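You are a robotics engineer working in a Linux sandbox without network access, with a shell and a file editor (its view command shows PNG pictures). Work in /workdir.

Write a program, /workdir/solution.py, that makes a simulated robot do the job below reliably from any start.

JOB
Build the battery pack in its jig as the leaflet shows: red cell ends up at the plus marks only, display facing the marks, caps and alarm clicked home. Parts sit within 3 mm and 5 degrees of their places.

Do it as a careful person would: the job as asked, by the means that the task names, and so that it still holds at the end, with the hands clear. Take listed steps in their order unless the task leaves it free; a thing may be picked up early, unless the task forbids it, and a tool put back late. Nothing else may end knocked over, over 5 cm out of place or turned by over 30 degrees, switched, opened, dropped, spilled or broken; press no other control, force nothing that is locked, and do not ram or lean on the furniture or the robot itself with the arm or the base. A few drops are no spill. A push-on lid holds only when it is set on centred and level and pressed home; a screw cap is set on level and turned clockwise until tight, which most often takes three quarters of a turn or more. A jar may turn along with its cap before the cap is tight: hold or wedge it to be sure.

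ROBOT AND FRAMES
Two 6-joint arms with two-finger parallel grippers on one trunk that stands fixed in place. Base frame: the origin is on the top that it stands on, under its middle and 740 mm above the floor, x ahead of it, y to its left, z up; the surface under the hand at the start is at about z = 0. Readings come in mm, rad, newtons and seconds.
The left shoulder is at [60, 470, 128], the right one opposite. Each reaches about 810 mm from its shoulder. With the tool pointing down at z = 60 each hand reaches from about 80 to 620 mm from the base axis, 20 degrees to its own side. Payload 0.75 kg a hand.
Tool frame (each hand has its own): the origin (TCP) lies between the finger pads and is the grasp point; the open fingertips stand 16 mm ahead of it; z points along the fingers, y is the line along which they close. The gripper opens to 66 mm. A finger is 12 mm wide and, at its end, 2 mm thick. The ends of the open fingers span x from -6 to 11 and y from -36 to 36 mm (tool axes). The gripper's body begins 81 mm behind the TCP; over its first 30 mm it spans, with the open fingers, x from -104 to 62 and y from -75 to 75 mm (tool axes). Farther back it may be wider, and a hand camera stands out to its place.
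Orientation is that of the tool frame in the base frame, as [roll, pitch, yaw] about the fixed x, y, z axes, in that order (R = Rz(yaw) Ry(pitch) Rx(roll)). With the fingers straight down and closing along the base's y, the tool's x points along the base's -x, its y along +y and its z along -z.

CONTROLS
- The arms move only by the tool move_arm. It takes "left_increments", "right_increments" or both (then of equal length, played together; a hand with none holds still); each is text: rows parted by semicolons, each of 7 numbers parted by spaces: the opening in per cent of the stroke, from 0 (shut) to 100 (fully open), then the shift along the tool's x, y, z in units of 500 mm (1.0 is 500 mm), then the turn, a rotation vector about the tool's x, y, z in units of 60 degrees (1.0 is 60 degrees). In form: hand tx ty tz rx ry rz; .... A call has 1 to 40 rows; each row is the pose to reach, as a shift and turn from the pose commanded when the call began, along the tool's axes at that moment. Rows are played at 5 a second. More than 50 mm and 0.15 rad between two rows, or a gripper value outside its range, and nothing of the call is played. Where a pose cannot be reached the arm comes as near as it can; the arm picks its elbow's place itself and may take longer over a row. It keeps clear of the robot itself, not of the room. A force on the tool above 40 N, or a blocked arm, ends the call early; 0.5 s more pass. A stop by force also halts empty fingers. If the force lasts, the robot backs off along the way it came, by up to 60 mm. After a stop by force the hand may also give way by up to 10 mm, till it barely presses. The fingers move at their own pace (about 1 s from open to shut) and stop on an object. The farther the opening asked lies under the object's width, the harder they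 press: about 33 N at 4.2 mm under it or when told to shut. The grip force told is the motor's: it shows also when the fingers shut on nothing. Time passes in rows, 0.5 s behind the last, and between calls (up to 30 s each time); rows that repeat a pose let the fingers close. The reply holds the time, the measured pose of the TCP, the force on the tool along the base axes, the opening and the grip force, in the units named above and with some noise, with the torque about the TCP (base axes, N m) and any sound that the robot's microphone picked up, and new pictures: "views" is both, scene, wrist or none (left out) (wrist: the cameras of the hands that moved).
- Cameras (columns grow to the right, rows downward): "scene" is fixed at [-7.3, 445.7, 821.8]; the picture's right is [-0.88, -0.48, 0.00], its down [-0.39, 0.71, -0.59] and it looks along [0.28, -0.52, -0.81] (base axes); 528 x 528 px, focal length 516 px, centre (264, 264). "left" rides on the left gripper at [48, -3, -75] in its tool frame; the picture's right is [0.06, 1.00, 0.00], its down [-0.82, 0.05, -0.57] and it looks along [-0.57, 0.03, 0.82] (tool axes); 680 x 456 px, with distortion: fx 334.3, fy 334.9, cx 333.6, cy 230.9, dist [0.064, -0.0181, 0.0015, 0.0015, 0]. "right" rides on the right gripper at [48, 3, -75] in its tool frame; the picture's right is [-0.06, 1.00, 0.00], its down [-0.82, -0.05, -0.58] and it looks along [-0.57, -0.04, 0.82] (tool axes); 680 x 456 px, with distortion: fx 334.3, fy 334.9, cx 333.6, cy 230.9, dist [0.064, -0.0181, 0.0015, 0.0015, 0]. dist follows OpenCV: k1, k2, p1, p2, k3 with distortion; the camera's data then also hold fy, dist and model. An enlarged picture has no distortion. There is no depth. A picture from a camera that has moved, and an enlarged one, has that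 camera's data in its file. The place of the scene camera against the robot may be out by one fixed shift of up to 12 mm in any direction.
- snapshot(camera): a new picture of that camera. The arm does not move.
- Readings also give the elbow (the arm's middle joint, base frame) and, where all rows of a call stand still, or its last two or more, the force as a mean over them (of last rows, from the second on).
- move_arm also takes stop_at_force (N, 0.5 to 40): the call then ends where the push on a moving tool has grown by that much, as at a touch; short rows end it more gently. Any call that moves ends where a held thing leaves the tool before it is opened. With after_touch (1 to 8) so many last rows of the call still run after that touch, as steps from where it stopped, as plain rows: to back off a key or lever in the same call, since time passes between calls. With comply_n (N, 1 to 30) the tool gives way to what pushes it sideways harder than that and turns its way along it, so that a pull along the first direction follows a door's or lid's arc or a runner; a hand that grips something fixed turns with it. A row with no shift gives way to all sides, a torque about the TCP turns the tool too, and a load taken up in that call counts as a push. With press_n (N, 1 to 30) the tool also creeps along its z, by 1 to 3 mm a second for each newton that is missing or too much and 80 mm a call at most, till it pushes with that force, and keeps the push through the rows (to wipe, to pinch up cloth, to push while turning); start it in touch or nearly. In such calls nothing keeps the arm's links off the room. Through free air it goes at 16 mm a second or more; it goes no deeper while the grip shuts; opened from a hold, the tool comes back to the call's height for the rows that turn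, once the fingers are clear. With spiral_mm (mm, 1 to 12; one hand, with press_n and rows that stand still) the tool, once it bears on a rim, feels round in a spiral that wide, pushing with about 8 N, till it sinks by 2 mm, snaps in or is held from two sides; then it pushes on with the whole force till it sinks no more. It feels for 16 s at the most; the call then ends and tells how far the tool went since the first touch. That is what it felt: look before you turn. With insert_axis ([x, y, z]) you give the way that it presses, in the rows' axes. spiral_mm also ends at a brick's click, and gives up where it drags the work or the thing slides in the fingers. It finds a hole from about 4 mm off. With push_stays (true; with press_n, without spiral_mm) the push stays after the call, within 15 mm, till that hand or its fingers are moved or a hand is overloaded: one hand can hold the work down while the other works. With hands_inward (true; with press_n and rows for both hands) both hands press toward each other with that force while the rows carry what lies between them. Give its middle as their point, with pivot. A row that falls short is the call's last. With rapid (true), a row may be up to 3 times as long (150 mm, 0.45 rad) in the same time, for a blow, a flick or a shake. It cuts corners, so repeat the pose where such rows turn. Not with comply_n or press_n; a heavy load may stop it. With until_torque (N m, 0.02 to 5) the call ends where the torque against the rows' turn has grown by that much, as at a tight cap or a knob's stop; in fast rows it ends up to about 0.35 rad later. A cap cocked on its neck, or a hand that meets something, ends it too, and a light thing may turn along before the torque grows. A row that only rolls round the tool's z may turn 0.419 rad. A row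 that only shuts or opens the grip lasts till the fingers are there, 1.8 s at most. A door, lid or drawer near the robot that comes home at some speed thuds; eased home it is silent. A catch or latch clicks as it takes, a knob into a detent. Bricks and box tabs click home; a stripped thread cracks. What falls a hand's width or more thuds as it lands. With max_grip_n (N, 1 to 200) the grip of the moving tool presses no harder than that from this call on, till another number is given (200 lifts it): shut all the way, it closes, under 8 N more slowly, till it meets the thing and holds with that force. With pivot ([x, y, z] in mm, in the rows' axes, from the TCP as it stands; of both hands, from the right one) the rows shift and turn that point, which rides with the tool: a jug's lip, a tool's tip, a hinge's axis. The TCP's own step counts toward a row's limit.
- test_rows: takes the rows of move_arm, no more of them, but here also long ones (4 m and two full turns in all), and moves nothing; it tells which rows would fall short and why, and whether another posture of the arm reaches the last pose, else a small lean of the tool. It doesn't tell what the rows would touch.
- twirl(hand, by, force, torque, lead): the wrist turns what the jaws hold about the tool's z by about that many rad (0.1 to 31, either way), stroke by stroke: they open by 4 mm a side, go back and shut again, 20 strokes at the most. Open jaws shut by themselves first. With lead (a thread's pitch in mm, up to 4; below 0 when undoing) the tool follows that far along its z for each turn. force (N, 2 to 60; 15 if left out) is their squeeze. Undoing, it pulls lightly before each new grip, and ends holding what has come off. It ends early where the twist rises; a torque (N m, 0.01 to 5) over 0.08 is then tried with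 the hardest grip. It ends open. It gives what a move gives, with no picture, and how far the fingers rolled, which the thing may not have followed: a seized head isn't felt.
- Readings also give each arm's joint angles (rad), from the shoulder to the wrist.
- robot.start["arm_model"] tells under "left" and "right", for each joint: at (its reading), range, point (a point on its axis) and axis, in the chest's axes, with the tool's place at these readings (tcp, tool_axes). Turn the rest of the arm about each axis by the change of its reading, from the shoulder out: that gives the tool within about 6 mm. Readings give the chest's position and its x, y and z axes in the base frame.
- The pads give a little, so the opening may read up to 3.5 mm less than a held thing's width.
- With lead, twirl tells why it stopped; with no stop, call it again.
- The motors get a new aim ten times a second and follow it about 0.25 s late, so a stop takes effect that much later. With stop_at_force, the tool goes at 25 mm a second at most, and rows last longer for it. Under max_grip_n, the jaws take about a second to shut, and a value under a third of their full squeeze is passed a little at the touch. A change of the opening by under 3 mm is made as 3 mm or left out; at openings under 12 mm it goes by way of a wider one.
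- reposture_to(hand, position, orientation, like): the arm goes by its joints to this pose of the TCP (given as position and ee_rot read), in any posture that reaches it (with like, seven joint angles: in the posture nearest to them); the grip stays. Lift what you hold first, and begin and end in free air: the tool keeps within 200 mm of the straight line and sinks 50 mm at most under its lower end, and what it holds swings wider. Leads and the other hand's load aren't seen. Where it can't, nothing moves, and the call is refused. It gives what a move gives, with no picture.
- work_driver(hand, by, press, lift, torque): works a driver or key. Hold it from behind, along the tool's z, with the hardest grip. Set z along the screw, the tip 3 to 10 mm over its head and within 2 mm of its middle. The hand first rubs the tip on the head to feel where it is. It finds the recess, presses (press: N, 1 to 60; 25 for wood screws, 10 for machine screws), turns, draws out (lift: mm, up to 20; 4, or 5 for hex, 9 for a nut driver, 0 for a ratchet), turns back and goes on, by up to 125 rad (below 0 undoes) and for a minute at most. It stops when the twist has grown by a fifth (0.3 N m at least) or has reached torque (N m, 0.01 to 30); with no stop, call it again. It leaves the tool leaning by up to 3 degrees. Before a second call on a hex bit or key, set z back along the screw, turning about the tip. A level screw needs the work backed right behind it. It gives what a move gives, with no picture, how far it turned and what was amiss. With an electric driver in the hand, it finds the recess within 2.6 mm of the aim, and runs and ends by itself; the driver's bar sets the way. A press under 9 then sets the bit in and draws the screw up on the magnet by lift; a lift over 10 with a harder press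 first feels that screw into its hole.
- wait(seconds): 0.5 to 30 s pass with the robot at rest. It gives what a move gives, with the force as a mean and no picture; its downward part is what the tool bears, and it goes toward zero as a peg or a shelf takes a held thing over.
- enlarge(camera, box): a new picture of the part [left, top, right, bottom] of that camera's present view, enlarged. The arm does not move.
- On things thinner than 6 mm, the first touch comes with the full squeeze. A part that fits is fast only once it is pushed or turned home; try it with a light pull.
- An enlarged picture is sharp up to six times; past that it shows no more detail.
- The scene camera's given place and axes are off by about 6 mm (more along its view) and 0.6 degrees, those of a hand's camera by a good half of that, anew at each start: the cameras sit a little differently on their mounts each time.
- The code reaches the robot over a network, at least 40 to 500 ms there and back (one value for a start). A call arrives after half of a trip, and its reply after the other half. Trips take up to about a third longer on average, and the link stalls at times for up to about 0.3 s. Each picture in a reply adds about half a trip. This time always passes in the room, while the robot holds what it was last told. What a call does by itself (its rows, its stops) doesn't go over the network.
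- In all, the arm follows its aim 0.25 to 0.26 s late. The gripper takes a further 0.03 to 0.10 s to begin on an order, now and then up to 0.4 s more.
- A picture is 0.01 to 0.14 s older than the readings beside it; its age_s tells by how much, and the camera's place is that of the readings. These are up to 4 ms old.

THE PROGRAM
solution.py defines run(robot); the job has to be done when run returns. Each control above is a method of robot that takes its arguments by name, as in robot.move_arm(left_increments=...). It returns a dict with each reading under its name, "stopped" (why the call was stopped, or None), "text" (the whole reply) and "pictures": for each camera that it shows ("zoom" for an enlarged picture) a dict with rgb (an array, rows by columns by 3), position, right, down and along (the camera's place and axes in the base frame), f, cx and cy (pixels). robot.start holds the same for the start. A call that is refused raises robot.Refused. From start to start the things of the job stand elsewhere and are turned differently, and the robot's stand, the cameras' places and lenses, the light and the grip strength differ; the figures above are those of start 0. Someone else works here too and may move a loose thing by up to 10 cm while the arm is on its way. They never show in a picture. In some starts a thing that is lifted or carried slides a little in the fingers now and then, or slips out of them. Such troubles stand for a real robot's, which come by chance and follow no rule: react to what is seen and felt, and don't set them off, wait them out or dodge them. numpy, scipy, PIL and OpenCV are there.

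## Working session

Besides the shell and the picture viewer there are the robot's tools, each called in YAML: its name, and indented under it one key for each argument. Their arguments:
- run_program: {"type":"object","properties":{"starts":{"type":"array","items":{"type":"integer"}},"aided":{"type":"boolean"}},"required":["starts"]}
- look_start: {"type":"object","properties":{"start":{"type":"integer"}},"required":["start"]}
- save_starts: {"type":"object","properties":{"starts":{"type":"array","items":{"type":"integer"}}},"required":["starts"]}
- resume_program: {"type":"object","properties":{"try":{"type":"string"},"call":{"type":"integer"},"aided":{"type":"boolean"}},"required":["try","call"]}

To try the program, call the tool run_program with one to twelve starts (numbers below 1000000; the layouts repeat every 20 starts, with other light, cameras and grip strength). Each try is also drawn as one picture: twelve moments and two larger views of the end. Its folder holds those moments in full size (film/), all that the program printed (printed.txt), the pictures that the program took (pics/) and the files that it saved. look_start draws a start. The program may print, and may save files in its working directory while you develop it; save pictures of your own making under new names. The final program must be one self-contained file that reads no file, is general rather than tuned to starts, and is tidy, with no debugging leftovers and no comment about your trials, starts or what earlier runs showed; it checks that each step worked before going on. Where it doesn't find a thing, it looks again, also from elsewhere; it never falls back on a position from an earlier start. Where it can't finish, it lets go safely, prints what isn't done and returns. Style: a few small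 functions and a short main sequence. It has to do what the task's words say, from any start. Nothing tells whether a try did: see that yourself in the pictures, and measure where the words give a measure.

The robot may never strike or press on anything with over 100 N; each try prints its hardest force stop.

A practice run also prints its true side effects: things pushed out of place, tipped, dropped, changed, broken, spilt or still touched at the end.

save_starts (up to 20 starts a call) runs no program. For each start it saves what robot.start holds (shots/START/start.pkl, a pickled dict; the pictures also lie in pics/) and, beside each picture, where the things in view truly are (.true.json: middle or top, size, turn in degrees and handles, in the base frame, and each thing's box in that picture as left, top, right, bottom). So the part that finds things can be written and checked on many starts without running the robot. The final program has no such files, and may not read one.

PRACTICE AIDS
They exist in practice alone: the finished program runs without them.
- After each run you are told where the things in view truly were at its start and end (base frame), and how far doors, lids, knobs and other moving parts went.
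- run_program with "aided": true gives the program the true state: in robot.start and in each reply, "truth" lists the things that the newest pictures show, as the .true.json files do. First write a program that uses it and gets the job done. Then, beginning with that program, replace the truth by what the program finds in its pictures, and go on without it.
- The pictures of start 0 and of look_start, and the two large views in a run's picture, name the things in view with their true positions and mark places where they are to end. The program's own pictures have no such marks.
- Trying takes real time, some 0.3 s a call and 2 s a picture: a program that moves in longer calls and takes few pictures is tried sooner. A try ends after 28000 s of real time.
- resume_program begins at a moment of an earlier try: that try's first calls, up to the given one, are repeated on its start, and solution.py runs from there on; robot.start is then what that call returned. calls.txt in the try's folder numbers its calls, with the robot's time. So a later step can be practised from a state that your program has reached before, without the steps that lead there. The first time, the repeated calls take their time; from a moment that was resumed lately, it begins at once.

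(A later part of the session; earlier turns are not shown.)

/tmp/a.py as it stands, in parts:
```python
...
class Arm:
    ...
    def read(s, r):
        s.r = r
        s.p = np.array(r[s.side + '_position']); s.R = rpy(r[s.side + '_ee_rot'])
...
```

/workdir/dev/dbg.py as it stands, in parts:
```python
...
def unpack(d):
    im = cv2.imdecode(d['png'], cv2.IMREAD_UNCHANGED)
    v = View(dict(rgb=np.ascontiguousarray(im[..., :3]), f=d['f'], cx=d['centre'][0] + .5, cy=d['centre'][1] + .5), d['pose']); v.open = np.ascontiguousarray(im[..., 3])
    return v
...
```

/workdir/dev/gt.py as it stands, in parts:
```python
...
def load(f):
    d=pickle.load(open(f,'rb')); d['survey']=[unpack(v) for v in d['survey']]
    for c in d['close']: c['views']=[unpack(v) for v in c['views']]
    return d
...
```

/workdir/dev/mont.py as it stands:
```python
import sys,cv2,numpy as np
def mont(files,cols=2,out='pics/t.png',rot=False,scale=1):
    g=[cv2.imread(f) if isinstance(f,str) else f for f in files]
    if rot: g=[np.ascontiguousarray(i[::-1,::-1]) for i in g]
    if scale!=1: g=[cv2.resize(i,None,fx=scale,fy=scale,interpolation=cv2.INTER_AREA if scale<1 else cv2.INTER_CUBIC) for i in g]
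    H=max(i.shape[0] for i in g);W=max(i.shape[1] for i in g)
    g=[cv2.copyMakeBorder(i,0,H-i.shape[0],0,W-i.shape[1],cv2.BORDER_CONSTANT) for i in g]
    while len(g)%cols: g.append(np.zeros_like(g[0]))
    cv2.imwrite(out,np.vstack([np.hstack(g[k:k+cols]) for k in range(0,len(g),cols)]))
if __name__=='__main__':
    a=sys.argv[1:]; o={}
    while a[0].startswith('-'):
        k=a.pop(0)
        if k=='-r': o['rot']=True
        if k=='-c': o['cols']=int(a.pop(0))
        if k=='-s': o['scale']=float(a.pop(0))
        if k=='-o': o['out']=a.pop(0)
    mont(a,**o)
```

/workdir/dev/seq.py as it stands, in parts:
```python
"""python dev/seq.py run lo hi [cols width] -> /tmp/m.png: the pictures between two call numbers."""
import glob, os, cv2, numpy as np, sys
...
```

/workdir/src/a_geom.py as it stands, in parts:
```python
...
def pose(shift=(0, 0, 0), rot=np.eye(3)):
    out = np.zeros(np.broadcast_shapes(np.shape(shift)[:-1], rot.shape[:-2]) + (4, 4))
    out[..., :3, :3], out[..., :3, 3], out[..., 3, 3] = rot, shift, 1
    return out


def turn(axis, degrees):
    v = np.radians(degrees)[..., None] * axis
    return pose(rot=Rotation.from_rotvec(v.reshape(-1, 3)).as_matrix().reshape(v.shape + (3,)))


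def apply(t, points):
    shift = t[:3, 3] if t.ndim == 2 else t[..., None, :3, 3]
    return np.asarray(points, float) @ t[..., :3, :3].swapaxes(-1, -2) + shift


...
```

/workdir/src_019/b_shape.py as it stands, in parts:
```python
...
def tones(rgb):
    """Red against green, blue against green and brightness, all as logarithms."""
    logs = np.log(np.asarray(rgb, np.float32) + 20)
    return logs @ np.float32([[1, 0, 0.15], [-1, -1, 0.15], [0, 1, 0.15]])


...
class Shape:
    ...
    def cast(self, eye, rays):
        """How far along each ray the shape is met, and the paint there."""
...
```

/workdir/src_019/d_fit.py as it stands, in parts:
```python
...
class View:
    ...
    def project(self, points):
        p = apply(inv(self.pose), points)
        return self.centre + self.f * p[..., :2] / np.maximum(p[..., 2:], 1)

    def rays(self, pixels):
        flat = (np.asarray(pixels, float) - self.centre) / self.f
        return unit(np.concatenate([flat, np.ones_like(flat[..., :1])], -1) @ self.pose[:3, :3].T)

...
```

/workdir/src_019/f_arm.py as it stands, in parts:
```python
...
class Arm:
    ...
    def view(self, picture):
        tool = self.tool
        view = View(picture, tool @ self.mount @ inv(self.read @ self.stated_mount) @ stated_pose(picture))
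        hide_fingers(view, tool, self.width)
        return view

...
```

```bash
cd /workdir && (python dev/hov2.py "contact board,alarm" > /tmp/a.txt &  OMP_NUM_THREADS=1 python dev/hov2.py "lock cap,socket cap" > /tmp/b.txt; wait); grep -A1 mean /tmp/a.txt /tmp/b.txt; grep -v mean /tmp/a.txt | head -46
```

```text
/tmp/a.txt:contact board mean [ 0.07 -1.26 -0.13 -0.23 -0.15 -0.76  0.06  0.14 -0.55  0.07  0.11 -0.44 -0.24 -0.17 -0.71] 
/tmp/a.txt-sd [1.13 1.24 0.6  0.56 0.54 0.42 0.78 0.58 0.77 0.8  0.58 0.75 0.56 0.55 0.42]
--
/tmp/a.txt:alarm mean [-0.3  -0.07  0.43 -0.47 -0.2   0.15 -0.25 -0.33  0.13 -0.26 -0.27  0.73 -0.51 -0.32  0.29] 
/tmp/a.txt-sd [0.77 0.88 0.46 0.7  0.48 0.57 0.77 0.48 0.62 0.8  0.47 0.44 0.69 0.47 0.54]
--
/tmp/b.txt:lock cap mean [ 0.24  0.04  0.27 -0.16 -0.01  0.24 -0.19 -0.11  0.59 -0.22 -0.09  0.59 -0.19 -0.04  0.24] 
/tmp/b.txt-sd [1.04 0.91 0.63 0.68 0.5  0.5  0.72 0.56 0.64 0.68 0.55 0.51 0.71 0.54 0.49]
--
/tmp/b.txt:socket cap mean [ 0.68 -0.06  0.2   0.25 -0.4   0.02 -0.03 -0.3   0.21 -0.13 -0.3   0.34  0.18 -0.35  0.04] 
/tmp/b.txt-sd [1.39 1.28 1.41 1.27 0.56 1.27 1.5  0.59 1.24 1.48 0.61 1.21 1.31 0.78 1.23]
016_start101 030 r  -1.4  -1.0   0.1 |  -1.4   0.1  -0.7 |  -0.9   1.0   0.3 |  -0.9   1.0   0.4 |  -1.4   0.1  -0.7 | [0.71 0.73 0.74 0.71]
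016_start107 030 r   1.4  -2.1  -0.1 |  -0.5  -0.3  -1.2 |   0.0  -0.0  -0.4 |   0.0  -0.0  -0.4 |  -0.5  -0.3  -1.2 | [0.75 0.78 0.78 0.75]
016_start107 033 r   2.3  -1.9   0.0 |   0.4  -0.5  -1.0 |   0.6  -0.4  -0.9 |   0.5  -0.3  -0.8 |   0.3  -0.6  -1.0 | [0.72 0.72 0.71 0.72]
016_start108 031 r   1.9  -1.6  -0.1 |   0.6  -0.8  -0.9 |   1.2  -0.7  -0.7 |   1.2  -0.7  -0.4 |   0.6  -0.9  -0.8 | [0.69 0.7  0.71 0.7 ]
016_start109 030 l  -0.3   0.1   0.5 |  -1.1   0.7  -0.1 |  -1.4   0.8  -0.8 |  -1.3   0.9  -0.5 |  -1.1   0.7   0.0 | [0.65 0.66 0.66 0.65]
016_start110 030 r  -1.8  -0.2  -0.5 |  -1.3   0.4  -1.8 |  -0.4  -0.0  -2.1 |  -0.3  -0.2  -1.8 |  -1.3   0.3  -1.6 | [0.54 0.63 0.69 0.62]
016_start112 030 r  -0.6  -0.6   0.4 |  -0.3   0.4  -0.7 |  -0.0   0.6  -0.7 |  -0.1   0.7  -0.6 |  -0.3   0.4  -0.7 | [0.57 0.65 0.66 0.62]
016_start113 031 r   0.5  -0.9  -0.6 |  -0.3  -0.3  -1.5 |   0.6   0.1  -0.9 |   0.4   0.1  -0.9 |  -0.3  -0.3  -1.4 | [0.49 0.55 0.6  0.55]
017_start122 024 r   0.9  -0.2  -0.2 |  -0.3  -0.4  -0.5 |  -0.3  -0.7  -0.9 |  -0.3  -0.8  -0.7 |  -0.2  -0.4  -0.5 | [0.45 0.42 0.45 0.5 ]
017_start124 028 l  -0.4   1.2  -0.2 |  -0.5   0.7  -0.4 |  -0.5   0.9  -0.5 |  -0.5   0.9  -0.3 |  -0.6   0.6  -0.3 | [0.61 0.64 0.71 0.71]
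017_start126 027 r  -0.5   0.6  -3.0 |   0.3   0.5  -1.5 |  -0.3   0.3  -2.2 |  -0.4   0.2  -2.1 |   0.2   0.5  -1.4 | [0.72 0.72 0.71 0.72]
017_start129 023 r   0.9  -0.0   0.3 |  -0.1  -0.1  -0.9 |  -0.6  -0.6  -0.8 |  -0.7  -0.5  -0.8 |  -0.2  -0.1  -0.9 | [0.7  0.69 0.69 0.69]
017_start133 025 r  -0.6  -3.3   0.0 |  -0.6  -1.0  -0.9 |   0.2  -0.4  -0.0 |   0.3  -0.6   0.1 |  -0.6  -1.0  -1.0 | [0.69 0.72 0.72 0.69]
017_start133 027 r  -1.7  -2.1  -1.1 |  -0.6  -0.5  -1.3 |   0.0  -0.2  -0.6 |   0.1  -0.2  -0.5 |  -0.6  -0.5  -1.3 | [0.69 0.7  0.7  0.7 ]
017_start133 029 r  -1.9  -3.2  -0.1 |  -0.8  -1.3  -0.5 |  -0.1  -1.1   0.2 |  -0.1  -1.1   0.3 |  -0.8  -1.3  -0.5 | [0.7  0.72 0.72 0.7 ]
017_start133 031 r  -1.5  -2.7  -0.3 |  -0.6  -0.8  -0.7 |   0.1  -0.6  -0.1 |   0.1  -0.7   0.0 |  -0.6  -0.9  -0.6 | [0.68 0.68 0.68 0.68]
017_start133 033 r  -1.3  -3.1   0.3 |  -1.0  -0.9  -0.5 |  -0.2  -0.6   0.4 |  -0.2  -0.7   0.5 |  -1.0  -1.0  -0.5 | [0.71 0.73 0.72 0.71]
017_start133 035 r  -1.8  -3.3  -0.1 |  -1.0  -1.2  -0.3 |  -0.3  -1.0   0.4 |  -0.3  -1.0   0.5 |  -1.0  -1.2  -0.3 | [0.69 0.69 0.69 0.69]
017_start134 024 r  -0.3   1.4  -0.4 |  -0.3   0.6  -0.6 |  -0.8   0.6  -1.4 |  -0.9   0.6  -1.3 |  -0.3   0.6  -0.6 | [0.73 0.73 0.73 0.73]
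017_start136 025 r  -0.8   0.2  -0.1 |  -0.5   0.1  -0.7 |   0.4   0.5  -0.1 |   0.4   0.6  -0.2 |  -0.5   0.1  -0.8 | [0.49 0.55 0.64 0.58]
017_start138 023 r   0.5  -2.1  -0.1 |  -0.5  -0.1  -0.3 |  -0.7   0.3  -0.4 |  -0.7   0.2  -0.2 |  -0.5  -0.2  -0.2 | [0.76 0.76 0.75 0.74]
017_start138 025 r   1.4  -1.3  -0.2 |   0.1   0.3  -0.8 |  -0.1   0.8  -1.0 |  -0.1   0.8  -0.8 |   0.0   0.4  -0.7 | [0.71 0.73 0.72 0.71]
017_start138 027 r   0.8  -1.9   0.7 |  -0.7  -0.0  -0.1 |  -0.8   0.6  -0.0 |  -0.6   0.5   0.1 |  -0.6  -0.0   0.0 | [0.74 0.75 0.72 0.71]
017_start138 029 r   2.1  -1.4  -0.0 |   0.5   0.3  -0.8 |   0.4   0.9  -0.8 |   0.5   0.9  -0.6 |   0.5   0.3  -0.7 | [0.74 0.76 0.74 0.73]
017_start138 031 r   2.0  -1.7  -0.2 |   0.3   0.0  -1.0 |   0.3   0.7  -0.9 |   0.4   0.6  -0.7 |   0.4   0.0  -0.9 | [0.75 0.76 0.73 0.73]
017_start138 033 r   2.3  -1.6  -0.0 |   0.6   0.0  -0.9 |   0.6   0.7  -0.7 |   0.6   0.5  -0.6 |   0.6   0.0  -0.8 | [0.73 0.71 0.69 0.71]
018_start140 024 r   0.5  -1.9   0.1 |   0.5  -0.2  -0.6 |   0.7   0.2  -0.1 |   0.7   0.1   0.1 |   0.4  -0.2  -0.5 | [0.74 0.75 0.73 0.73]
018_start143 025 r   0.4  -1.7  -0.6 |   0.5   0.0  -0.7 |   0.0  -0.5  -0.9 |   0.2  -0.5  -0.8 |   0.5   0.1  -0.7 | [0.57 0.62 0.68 0.66]
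018_start145 024 r  -0.3  -2.4  -0.7 |  -0.5  -1.0  -1.6 |   0.3  -0.5  -1.7 |   0.2  -0.5  -1.7 |  -0.5  -1.1  -1.6 | [0.52 0.57 0.66 0.62]
018_start146 028 r  -1.1  -0.6  -0.2 |  -0.4  -0.5  -0.1 |  -0.8   0.3   0.3 |  -0.8   0.3   0.3 |  -0.4  -0.5  -0.0 | [0.69 0.69 0.7  0.69]
018_start151 025 r  -0.7  -0.2   0.7 |   0.2  -0.4  -0.8 |   0.3  -0.1  -0.9 |   0.3   0.0  -0.8 |   0.1  -0.4  -0.7 | [0.65 0.63 0.63 0.64]
018_start153 034 r   0.4  -1.5   0.2 |   0.3   0.3  -0.6 |   1.6   1.3   0.6 |   1.7   1.1   0.6 |   0.3   0.3  -0.5 | [0.68 0.68 0.67 0.68]
018_start153 037 r   0.9  -1.8   0.9 |   0.3  -0.1  -0.2 |   1.5   0.8   0.9 |   1.6   0.7   1.0 |   0.2  -0.1  -0.1 | [0.69 0.71 0.69 0.68]
018_start153 040 r   0.6  -2.2   0.3 |   0.7  -0.3  -0.4 |   1.8   0.4   0.6 |   1.8   0.3   0.7 |   0.8  -0.2  -0.4 | [0.7  0.73 0.71 0.69]
018_start153 043 r   0.1  -2.0   0.5 |   0.1  -0.4  -0.2 |   1.2   0.4   0.7 |   1.3   0.3   0.8 |   0.1  -0.3  -0.2 | [0.71 0.73 0.7  0.7 ]
018_start153 046 r  -1.0  -2.3  -0.3 |  -0.4  -0.2  -0.8 |   0.7   0.4  -0.1 |   0.7   0.4  -0.1 |  -0.4  -0.2  -0.7 | [0.73 0.74 0.72 0.73]
018_start153 049 r   0.1  -2.2  -0.5 |   0.2  -0.4  -0.8 |   1.2   0.2  -0.1 |   1.2   0.1   0.1 |   0.2  -0.5  -0.8 | [0.7  0.72 0.7  0.69]
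018_start155 025 r  -0.3  -1.3  -0.1 |  -0.1  -0.5  -0.9 |  -0.3   0.0  -0.7 |  -0.2   0.0  -0.7 |  -0.1  -0.6  -0.9 | [0.66 0.67 0.65 0.67]
018_start157 024 r   0.2   1.5  -0.4 |  -0.4   0.8  -0.7 |  -0.9   0.6  -1.7 |  -0.9   0.6  -1.7 |  -0.4   0.8  -0.7 | [0.46 0.54 0.63 0.55]
018_start158 024 r   0.6   0.1   0.4 |   0.5   0.8  -0.8 |   1.1   0.9  -0.3 |   1.2   0.9  -0.1 |   0.5   0.8  -0.8 | [0.69 0.7  0.68 0.68]
018_start159 024 l   0.6   0.8  -0.1 |   0.4   0.4  -0.3 |   0.6  -0.1  -1.3 |   0.5  -0.1  -1.2 |   0.4   0.3  -0.4 | [0.54 0.58 0.65 0.62]
021_start226 029 r  -0.7  -2.4  -0.7 |  -1.0  -0.8  -1.3 |  -0.7  -0.6  -1.1 |  -0.8  -0.6  -1.0 |  -1.0  -0.8  -1.3 | [0.76 0.77 0.76 0.76]
021_start234 023 r   0.9  -1.1   0.1 |  -0.6  -0.4  -1.3 |  -1.3  -0.1  -2.4 |  -1.2  -0.1  -2.2 |  -0.6  -0.4  -1.3 | [0.72 0.73 0.72 0.72]
021_start238 028 r  -0.4  -1.6  -0.5 |  -0.9   0.3  -0.5 |  -1.2   0.3  -0.6 |  -1.3   0.2  -0.4 |  -1.0   0.3  -0.4 | [0.74 0.72 0.72 0.74]
sd [1.13 1.24 0.6  0.56 0.54 0.42 0.78 0.58 0.77 0.8  0.58 0.75 0.56 0.55 0.42]
016_start101 052 r  -0.7  -1.9   0.0 |  -1.3  -0.7   0.2 |  -1.5  -0.6   0.4 |  -1.5  -0.5   0.6 |  -1.4  -0.6   0.4 | [0.71 0.73 0.73 0.71]
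```

```bash
cd /workdir && cat > dev/ways.py <<'EOF'
"""Collects the way-up events."""
exec(open('/workdir/dev/lib.py').read())
NAMES={'lock cap':'lock cap','alarm':'voltage alarm','socket cap':'socket cap'}
def kind_of(solids):
    for k in KINDS:
        if len(k.shape.solids)==len(solids) and np.allclose(k.shape.solids[0][:2],solids[0][:2]): return k
out=[]
for run in sorted(glob.glob('/workdir/runs/01[678]*')+glob.glob('/workdir/runs/021*')+[g for a in sys.argv[1:] for g in glob.glob(a)]):
    for f in sorted(glob.glob(run+'/show*.pkl')):
        d=pickle.load(open(f,'rb'))
        if set(d)!={'view','views','truth','bodies','others'} or not d['others'] or not d['truth']: continue
        k=kind_of(d['bodies'][0][0]); at=d['bodies'][0][1]
        if k is None or not k.clicks: continue
        board=d['others'][-1][1]; case=[t for t in d['truth'] if t['name']=='cell case']
        m=apply(at,k.middle)
        c=[t for t in d['truth'] if t['name']==NAMES[k.name]]
        t=min(c,key=lambda t:norm(m-t['centre'])) if c else None
        out.append(dict(run=run.split('/')[-1],n=f[-7:-4],kind=k.name,at=at,truth=t,views=d['views']+[d['view']],others=d['others']))
pickle.dump(out,open('/workdir/dev/ways.pkl','wb'))
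from collections import Counter
print(Counter((o['kind'],len(o['views'])) for o in out))
for o in out:
    if o['kind']=='socket cap' and len(o['views'])==2:
        t=o['truth']; at=o['at']
        print(o['run'],o['n'],apply(at,SOCKET_CAP.middle),'z',at[:3,2],'y',at[:3,1],t and (t['centre'],t['yaw'],t['tilt'],t['foot_top_z']))
EOF
python dev/ways.py
```

```text
Counter({('lock cap', 1): 70, ('lock cap', 2): 68, ('alarm', 1): 58, ('alarm', 2): 52, ('socket cap', 1): 38, ('socket cap', 2): 38})
016_start101 056 [ 106.9  -246.33    6.06] z [-0.19 -0.98 -0.03] y [ 0.98 -0.19 -0.02] ([128.0, -249.0, 7.0], -11.0, 90, [0.0, 13.0])
016_start101 060 [ 112.11 -193.98    6.2 ] z [-1.    0.    0.03] y [-0. -1.  0.] ([133.0, -196.0, 7.0], -90.0, 90, [0.0, 13.0])
016_start107 055 [ 264.25 -247.08   16.91] z [-0.94 -0.34 -0.03] y [ 0.34 -0.94  0.01] ([257.0, -246.0, 16.0], -70.0, 90, [9.0, 22.0])
016_start108 059 [ 178.11 -238.54    5.72] z [-0.99  0.11 -0.06] y [-0.11 -0.99  0.01] ([175.0, -234.0, 7.0], -96.0, 90, [0.0, 13.0])
016_start110 060 [ 136.93 -181.5     6.91] z [ 0.62 -0.79 -0.02] y [ 0.79  0.62 -0.  ] ([145.0, -177.0, 7.0], 38.0, 90, [0.0, 13.0])
016_start112 052 [  88.2  -207.67    6.74] z [-0.96 -0.29 -0.03] y [ 0.29 -0.96  0.  ] ([113.0, -210.0, 7.0], -73.0, 90, [0.0, 13.0])
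016_start112 055 [  67.26 -291.62    6.11] z [-0.24 -0.97  0.02] y [ 0.97 -0.24  0.  ] ([90.0, -294.0, 7.0], -14.0, 90, [0.0, 13.0])
016_start112 059 [ 112.4  -210.95    6.99] z [ 0.7  -0.71 -0.01] y [ 0.71  0.7  -0.  ] ([136.0, -211.0, 7.0], 45.0, 90, [0.0, 13.0])
017_start122 043 [ 118.12 -199.88    5.88] z [-0.43 -0.9  -0.01] y [ 0.9  -0.43  0.  ] ([102.0, -209.0, 7.0], -26.0, 90, [0.0, 13.0])
017_start122 047 [ 129.89 -178.96    6.07] z [-1.    0.    0.03] y [-0. -1. -0.] ([115.0, -189.0, 7.0], -90.0, 90, [0.0, 13.0])
017_start124 044 [ 136.54 -297.71    7.16] z [ 0.94 -0.34 -0.04] y [ 0.34  0.94 -0.01] ([137.0, -298.0, 7.0], 70.0, 90, [0.0, 13.0])
017_start124 048 [ 121.8  -184.75    7.11] z [-1.    0.   -0.04] y [-0. -1.  0.] ([121.0, -185.0, 7.0], -90.0, 90, [0.0, 13.0])
017_start129 055 [  33.33 -263.61    7.08] z [ 0.24 -0.97  0.01] y [ 0.97  0.24 -0.02] ([33.0, -264.0, 7.0], 13.0, 90, [0.0, 13.0])
017_start129 059 [ 124.99 -183.01    5.85] z [-1.   -0.   -0.05] y [ 0. -1.  0.] ([124.0, -185.0, 7.0], -90.0, 90, [0.0, 13.0])
017_start134 040 [ 187.81 -258.02   12.14] z [0.   1.   0.02] y [-0.81  0.01 -0.59] ([191.0, -257.0, 11.0], -180.0, 90, [0.0, 23.0])
017_start134 044 [ 115.42 -184.73    7.75] z [ 0.71 -0.71 -0.02] y [ 0.71  0.71 -0.  ] ([119.0, -183.0, 7.0], 45.0, 90, [0.0, 13.0])
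017_start136 047 [ 245.55 -233.78   15.25] z [ 1.   -0.07  0.03] y [0.07 1.   0.  ] ([248.0, -229.0, 16.0], 86.0, 90, [9.0, 22.0])
017_start136 051 [ 134.07 -184.95    7.4 ] z [-1.    0.   -0.04] y [-0.   -1.    0.01] ([137.0, -180.0, 7.0], -90.0, 90, [0.0, 13.0])
017_start138 049 [ 139.69 -245.17    6.61] z [-0.62  0.78 -0.07] y [-0.78 -0.62 -0.  ] ([140.0, -231.0, 7.0], -141.0, 90, [0.0, 13.0])
018_start140 041 [ 245.12 -293.34   15.09] z [ 0.35  0.93 -0.04] y [-0.94  0.35  0.  ] ([258.0, -297.0, 16.0], 159.0, 90, [9.0, 22.0])
018_start140 045 [ 115.69 -185.52    6.93] z [-1.   -0.01  0.02] y [ 0.01 -1.    0.  ] ([129.0, -186.0, 7.0], -90.0, 90, [0.0, 13.0])
018_start143 044 [ 224.27 -224.76   16.5 ] z [-0.85  0.53 -0.04] y [-0.53 -0.85  0.01] ([222.0, -233.0, 16.0], -122.0, 90, [9.0, 22.0])
018_start145 051 [ 102.31 -190.43    5.47] z [ 0.81 -0.59 -0.04] y [ 0.59  0.81 -0.01] ([97.0, -155.0, 7.0], 53.0, 90, [0.0, 13.0])
018_start146 053 [  92.4  -247.67    7.05] z [-1.    0.03  0.01] y [-0.03 -1.    0.  ] ([91.0, -260.0, 7.0], -92.0, 90, [0.0, 13.0])
018_start151 044 [ 141.62 -252.88    7.34] z [ 0.62 -0.78  0.02] y [0.78 0.62 0.  ] ([160.0, -259.0, 7.0], 38.0, 90, [0.0, 13.0])
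018_start153 074 [ 202.58 -258.5    15.44] z [-0.12  0.99 -0.03] y [-0.99 -0.12 -0.01] ([205.0, -274.0, 16.0], -173.0, 90, [9.0, 22.0])
018_start155 049 [ 129.18 -219.5     7.74] z [-0.85 -0.52  0.02] y [ 0.52 -0.85 -0.02] ([139.0, -205.0, 7.0], -58.0, 90, [0.0, 13.0])
018_start157 045 [ 229.54 -295.27   16.25] z [-0.59  0.8  -0.02] y [-0.8  -0.59  0.01] ([231.0, -296.0, 16.0], -143.0, 90, [9.0, 22.0])
018_start158 041 [ 146.71 -236.25    7.2 ] z [-0.62  0.78 -0.07] y [-0.78 -0.62  0.  ] ([140.0, -231.0, 7.0], -141.0, 90, [0.0, 13.0])
018_start159 045 [ 156.22 -289.65    7.23] z [ 0.39 -0.92  0.02] y [0.92 0.39 0.02] ([147.0, -283.0, 7.0], 22.0, 90, [0.0, 13.0])
018_start159 049 [ 130.88 -188.88    6.17] z [-1.    0.01  0.03] y [-0.01 -1.    0.  ] ([122.0, -182.0, 7.0], -90.0, 90, [0.0, 13.0])
021_start226 056 [  92.08 -270.27    9.52] z [0.52 0.1  0.85] y [ 0.05 -0.99  0.09] ([92.0, -260.0, 7.0], -92.0, 90, [0.0, 13.0])
021_start226 061 [105.85  28.39   7.33] z [-0.    0.01 -1.  ] y [ 0.86 -0.51 -0.01] ([105.0, 38.0, 9.0], -30.0, 180, [0.0, 17.0])
021_start226 065 [143.07 162.97   7.91] z [ 1.    0.01 -0.02] y [-0.01  1.   -0.  ] ([144.0, 171.0, 7.0], -90.0, 90, [0.0, 13.0])
021_start234 040 [ 183.29 -268.21   11.63] z [-0.01  1.    0.02] y [-0.8   0.   -0.59] ([191.0, -257.0, 12.0], -180.0, 90, [0.0, 23.0])
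021_start234 044 [ 347.98 -250.37   16.07] z [ 0.71 -0.71  0.01] y [0.71 0.71 0.  ] ([359.0, -240.0, 16.0], 45.0, 90, [9.0, 22.0])
021_start238 045 [ 121.86 -239.7     7.03] z [ 0.63 -0.78  0.02] y [0.78 0.63 0.01] ([140.0, -231.0, 7.0], -141.0, 90, [0.0, 13.0])
021_start238 048 [  96.11 -169.5     6.17] z [ 0.45  0.89 -0.06] y [-0.89  0.45  0.  ] ([114.0, -163.0, 7.0], 153.0, 90, [0.0, 13.0])
```

```bash
cd /workdir && cat > dev/waysview.py <<'EOF'
exec(open('/workdir/dev/lib.py').read())
W=[w for w in pickle.load(open('/workdir/dev/ways.pkl','rb')) if w['kind']==sys.argv[1] and len(w['views'])==2]
KN={k.name:k for k in KINDS}
tiles=[]
for w in W[int(sys.argv[2]):int(sys.argv[3])]:
    k=KN[w['kind']]
    for d in w['views']:
        v=unpack(d); m=apply(w['at'],k.middle); c=v.project(m); r=int(v.f/norm(m-v.eye)*(norm(k.shape.bounds[1])*0.5+8))
        im=cv2.getRectSubPix(v.rgb[:,:,::-1].copy(),(2*r,2*r),tuple(map(float,c)))
        im=cv2.resize(im,(180,180),interpolation=cv2.INTER_AREA); cv2.putText(im,w['run'][-3:]+'/'+w['n'],(2,14),0,.45,(255,255,255),1); tiles.append(im)
while len(tiles)%10: tiles.append(0*tiles[0])
cv2.imwrite('/tmp/m.png',np.vstack([np.hstack(tiles[i:i+10]) for i in range(0,len(tiles),10)]))
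EOF
python dev/waysview.py "socket cap" 0 40
```

```text
(no output)
```

View /tmp/m.png

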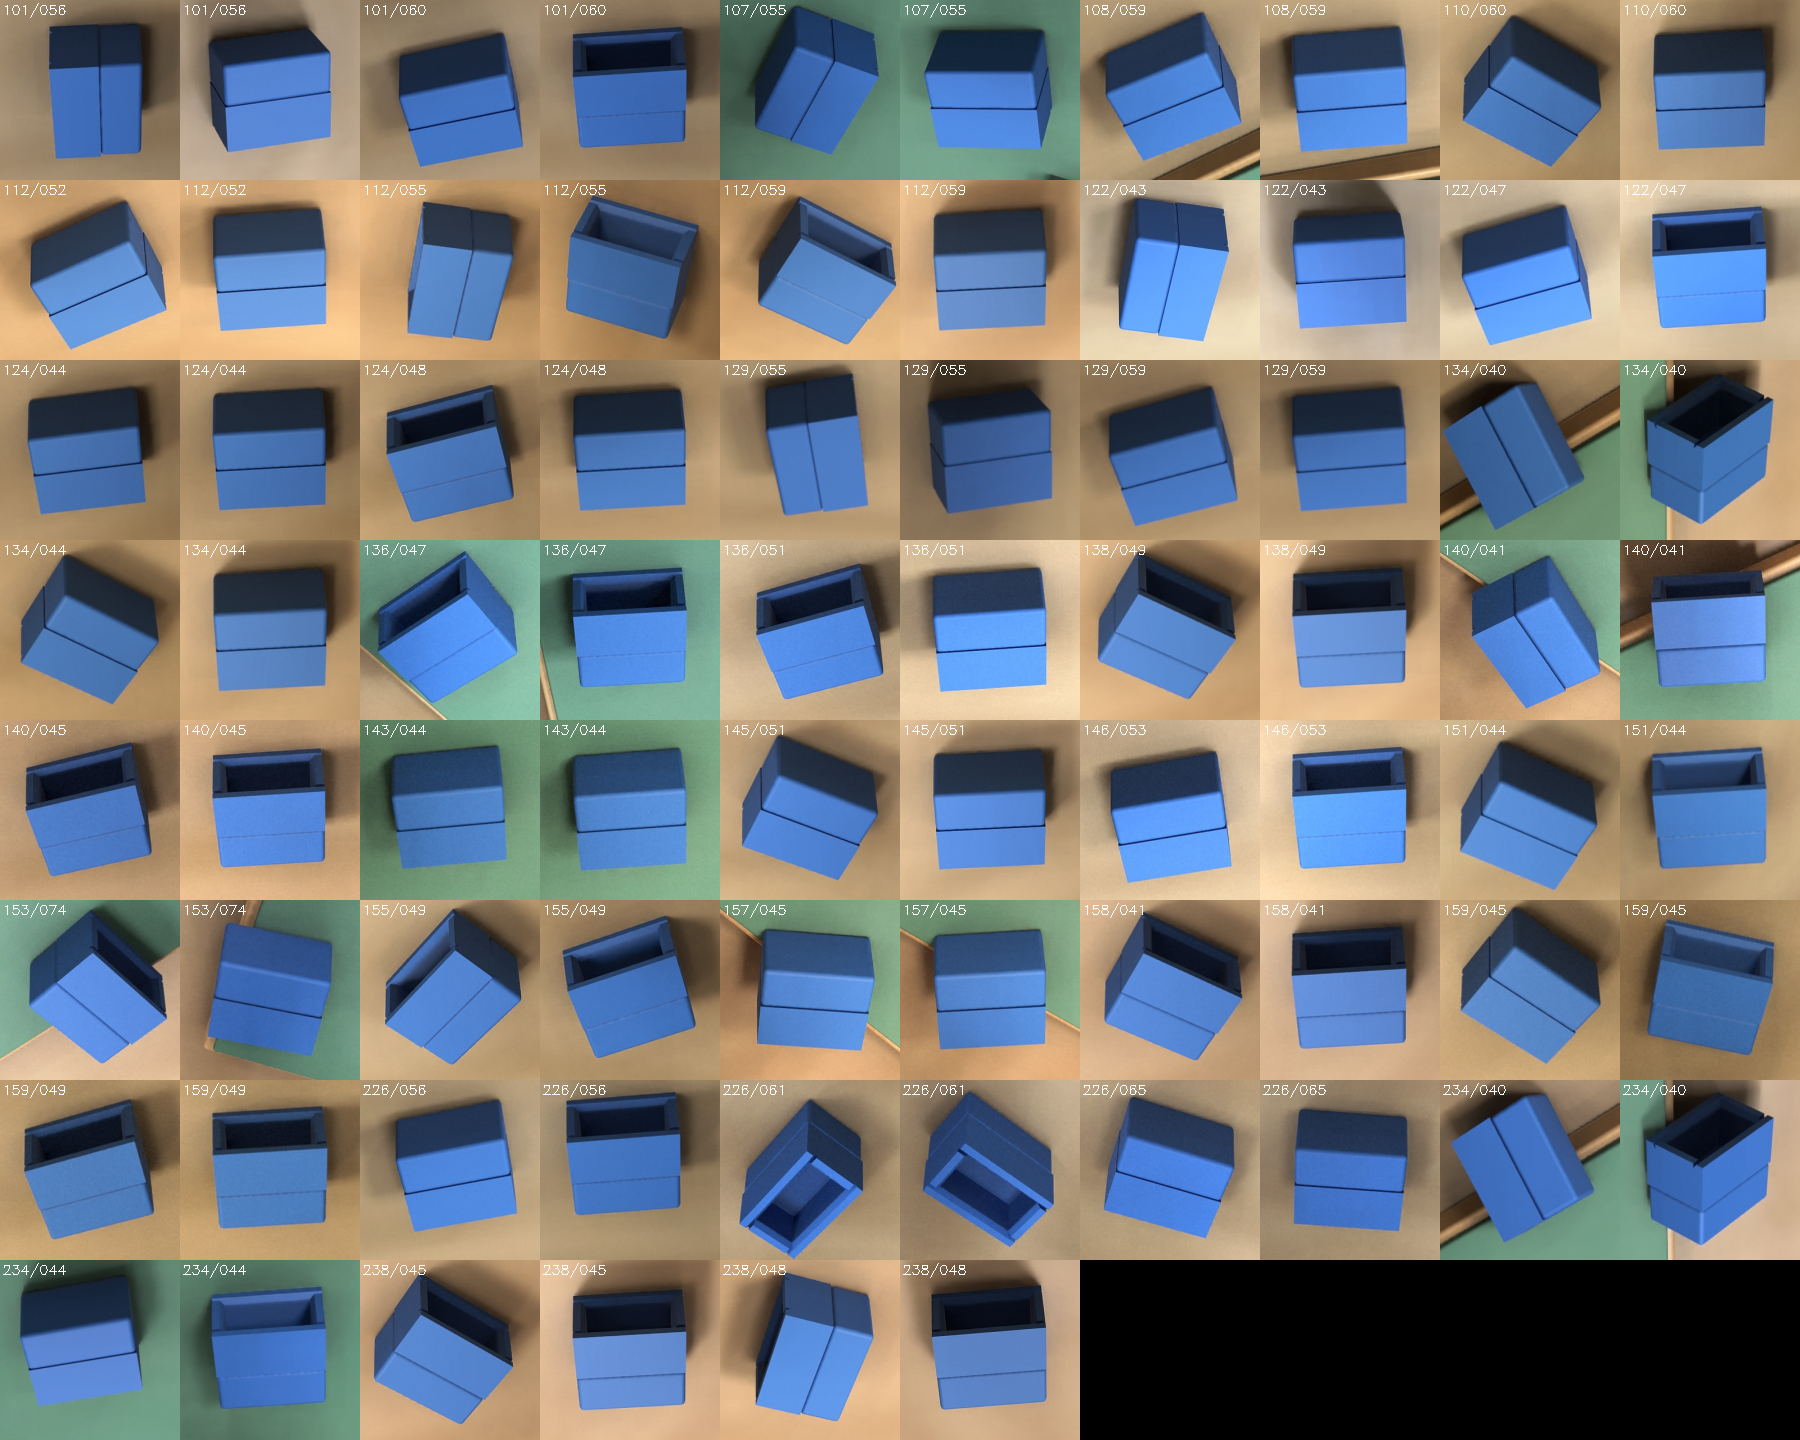

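```bash
cd /workdir && cat > dev/rough.py <<'EOF'
exec(open('/workdir/dev/lib.py').read())
KN={k.name:k for k in KINDS}
def rough(view, shape, at):
    pixels = np.dstack(np.meshgrid(*map(np.arange, view.open.shape[::-1])))[::3, ::3]
    far, paint = shape.cast(apply(inv(at), view.eye), view.rays(pixels.reshape(-1, 2)) @ at[:3, :3])
    hole = np.uint8((paint == HUE["dark"]) & (far < np.inf)).reshape(pixels.shape[:2]) & view.open[::3, ::3]
    scale = view.f / norm(at[:3, 3] - view.eye) / 3
    bright = tones(cv2.blur(view.soft, (5, 5))[::3, ::3])[..., 2]
    if hole.sum() < 5: return None
    p = pixels[hole > 0]; A = np.c_[p - p.mean(0), np.ones(len(p))]; b = bright[hole > 0]
    r = b - A @ np.linalg.lstsq(A, b, rcond=None)[0]
    return hole.sum() / scale ** 2, np.ptp(np.percentile(b, [5, 95])), np.ptp(np.percentile(r, [10, 90])), r.std()
def flip(k, at): return at @ pose(k.middle) @ turn(Y, 180) @ pose(-k.middle)
if __name__ == '__main__':
  W=pickle.load(open('/workdir/dev/ways.pkl','rb')); H=pickle.load(open('/workdir/dev/hov.pkl','rb'))
  for name in ('socket cap','lock cap'):
    k=KN[name]; T=[];F=[]
    items=[(w['run'][-3:]+'/'+w['n'],unpack(w['views'][-1]),w['at']) for w in W if w['kind']==name]+[('h'+h['run'][-3:]+'/'+h['n'],unpack(h['zoom']),h['at']) for h in H if h['kind']==name]
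    for tag,v,at in items:
        a,b=rough(v,k.shape,at),rough(v,k.shape,flip(k,at))
        if a: T.append((a[3],tag,a))
        if b: F.append((b[3],tag,b))
    print(name,'true holes',len(T))
    for t in sorted(T)[:12]: print('   ',t[1],'%.0f %.3f %.3f %.4f'%t[2])
    print(name,'plain',len(F))
    for t in sorted(F)[::-1][:16]: print('   ',t[1],'%.0f %.3f %.3f %.4f'%t[2])
    print(np.median([t[2] for t in T],0)*100,np.median([t[2] for t in F],0)*100)
EOF
python dev/rough.py
```

```text
socket cap true holes 33
    129/054 1 0.185 0.050 0.0218
    159/045 124 0.303 0.142 0.0579
    112/054 19 0.228 0.148 0.0580
    112/055 135 0.375 0.148 0.0589
    153/073 80 0.235 0.144 0.0617
    234/044 126 0.401 0.161 0.0711
    112/058 104 0.471 0.185 0.0712
    151/044 126 0.418 0.182 0.0768
    234/040 126 0.264 0.202 0.0779
    134/040 124 0.273 0.211 0.0810
    155/049 123 0.526 0.196 0.0854
    136/046 103 0.461 0.209 0.0854
socket cap plain 67
    238/045 133 0.265 0.160 0.0641
    h226/058 142 0.168 0.074 0.0293
    h234/046 178 0.096 0.043 0.0230
    h155/051 177 0.123 0.058 0.0226
    h101/062 180 0.106 0.054 0.0226
    h158/043 37 0.115 0.050 0.0214
    h143/046 41 0.119 0.051 0.0201
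    h136/053 171 0.058 0.029 0.0194
    h140/047 185 0.068 0.033 0.0193
    h238/050 181 0.042 0.025 0.0189
    h138/051 17 0.064 0.024 0.0185
    h107/057 182 0.065 0.029 0.0139
    h112/061 170 0.040 0.020 0.0136
    h129/061 171 0.032 0.019 0.0135
    h153/076 32 0.051 0.018 0.0125
    h145/053 174 0.013 0.012 0.0102
[12417.06    40.1     23.83    10.35] [12490.97     3.98     1.13     0.5 ]
lock cap true holes 7
    138/035 16 0.247 0.107 0.0428
    158/027 15 0.262 0.125 0.0464
    138/036 18 0.229 0.126 0.0481
    122/026 16 0.309 0.154 0.0580
    113/050 18 0.279 0.163 0.0644
    110/039 26 0.448 0.308 0.1138
    110/040 26 0.466 0.323 0.1227
lock cap plain 183
    113/034 16 0.182 0.092 0.0368
    113/060 22 0.075 0.051 0.0192
    h112/036 25 0.092 0.039 0.0152
    h101/042 28 0.047 0.031 0.0120
    h134/033 27 0.048 0.030 0.0119
    h145/036 26 0.048 0.025 0.0095
    h226/041 25 0.105 0.023 0.0089
    h140/034 25 0.093 0.023 0.0087
    h158/034 26 0.117 0.022 0.0085
    h126/038 25 0.124 0.022 0.0082
    h146/038 25 0.052 0.021 0.0079
    h145/032 22 0.026 0.019 0.0076
    h143/037 25 0.051 0.019 0.0075
    h136/032 21 0.033 0.020 0.0072
    h109/042 25 0.082 0.019 0.0072
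    h151/037 26 0.118 0.018 0.0069
[1827.31   27.87   15.38    5.8 ] [2520.2     1.51    0.53    0.21]
```

```bash
cd /workdir && grep -h -B0 -E "pressed" runs/01[678]*/debug.txt runs/021*/debug.txt | sort | cut -c1-70 | awk '{k=$1" "$2" "$NF; c[k]++} END{for(k in c) print k, c[k]}'; grep -E "pressed from above|pressed, .* False" runs/01[678]*/debug.txt runs/021*/debug.txt; grep -h -E "^  left" runs/01[678]*/debug.txt runs/021*/debug.txt | awk '{print int($2+100.5)-100, $3}' | sort -n | uniq -c | tr '\n' ';'
```

```text
pressed, left False 4
--  -- 25
pressed from False 1
pressed, left True 21
runs/016_start113/debug.txt:  pressed, left -0.1 False
runs/016_start113/debug.txt:  pressed, left 0.3 False
runs/016_start113/debug.txt:  pressed, left 0.4 False
runs/021_start226/debug.txt:  pressed, left -2.7 False
runs/021_start226/debug.txt:  pressed from above [-0.48 -0.37 -2.02] False
      1 -3 False;      1 -2 False;      3 -2 True;     60 -1 False;     15 -1 True;    155 0 False;     44 0 True;     35 1 False;     16 1 True;      1 2 False;      2 2 True;      1 3 False;      1 9 False;      3 10 False;     13 11 False;      1 19 False;      1 26 False;      4 27 False;      2 28 False;
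```

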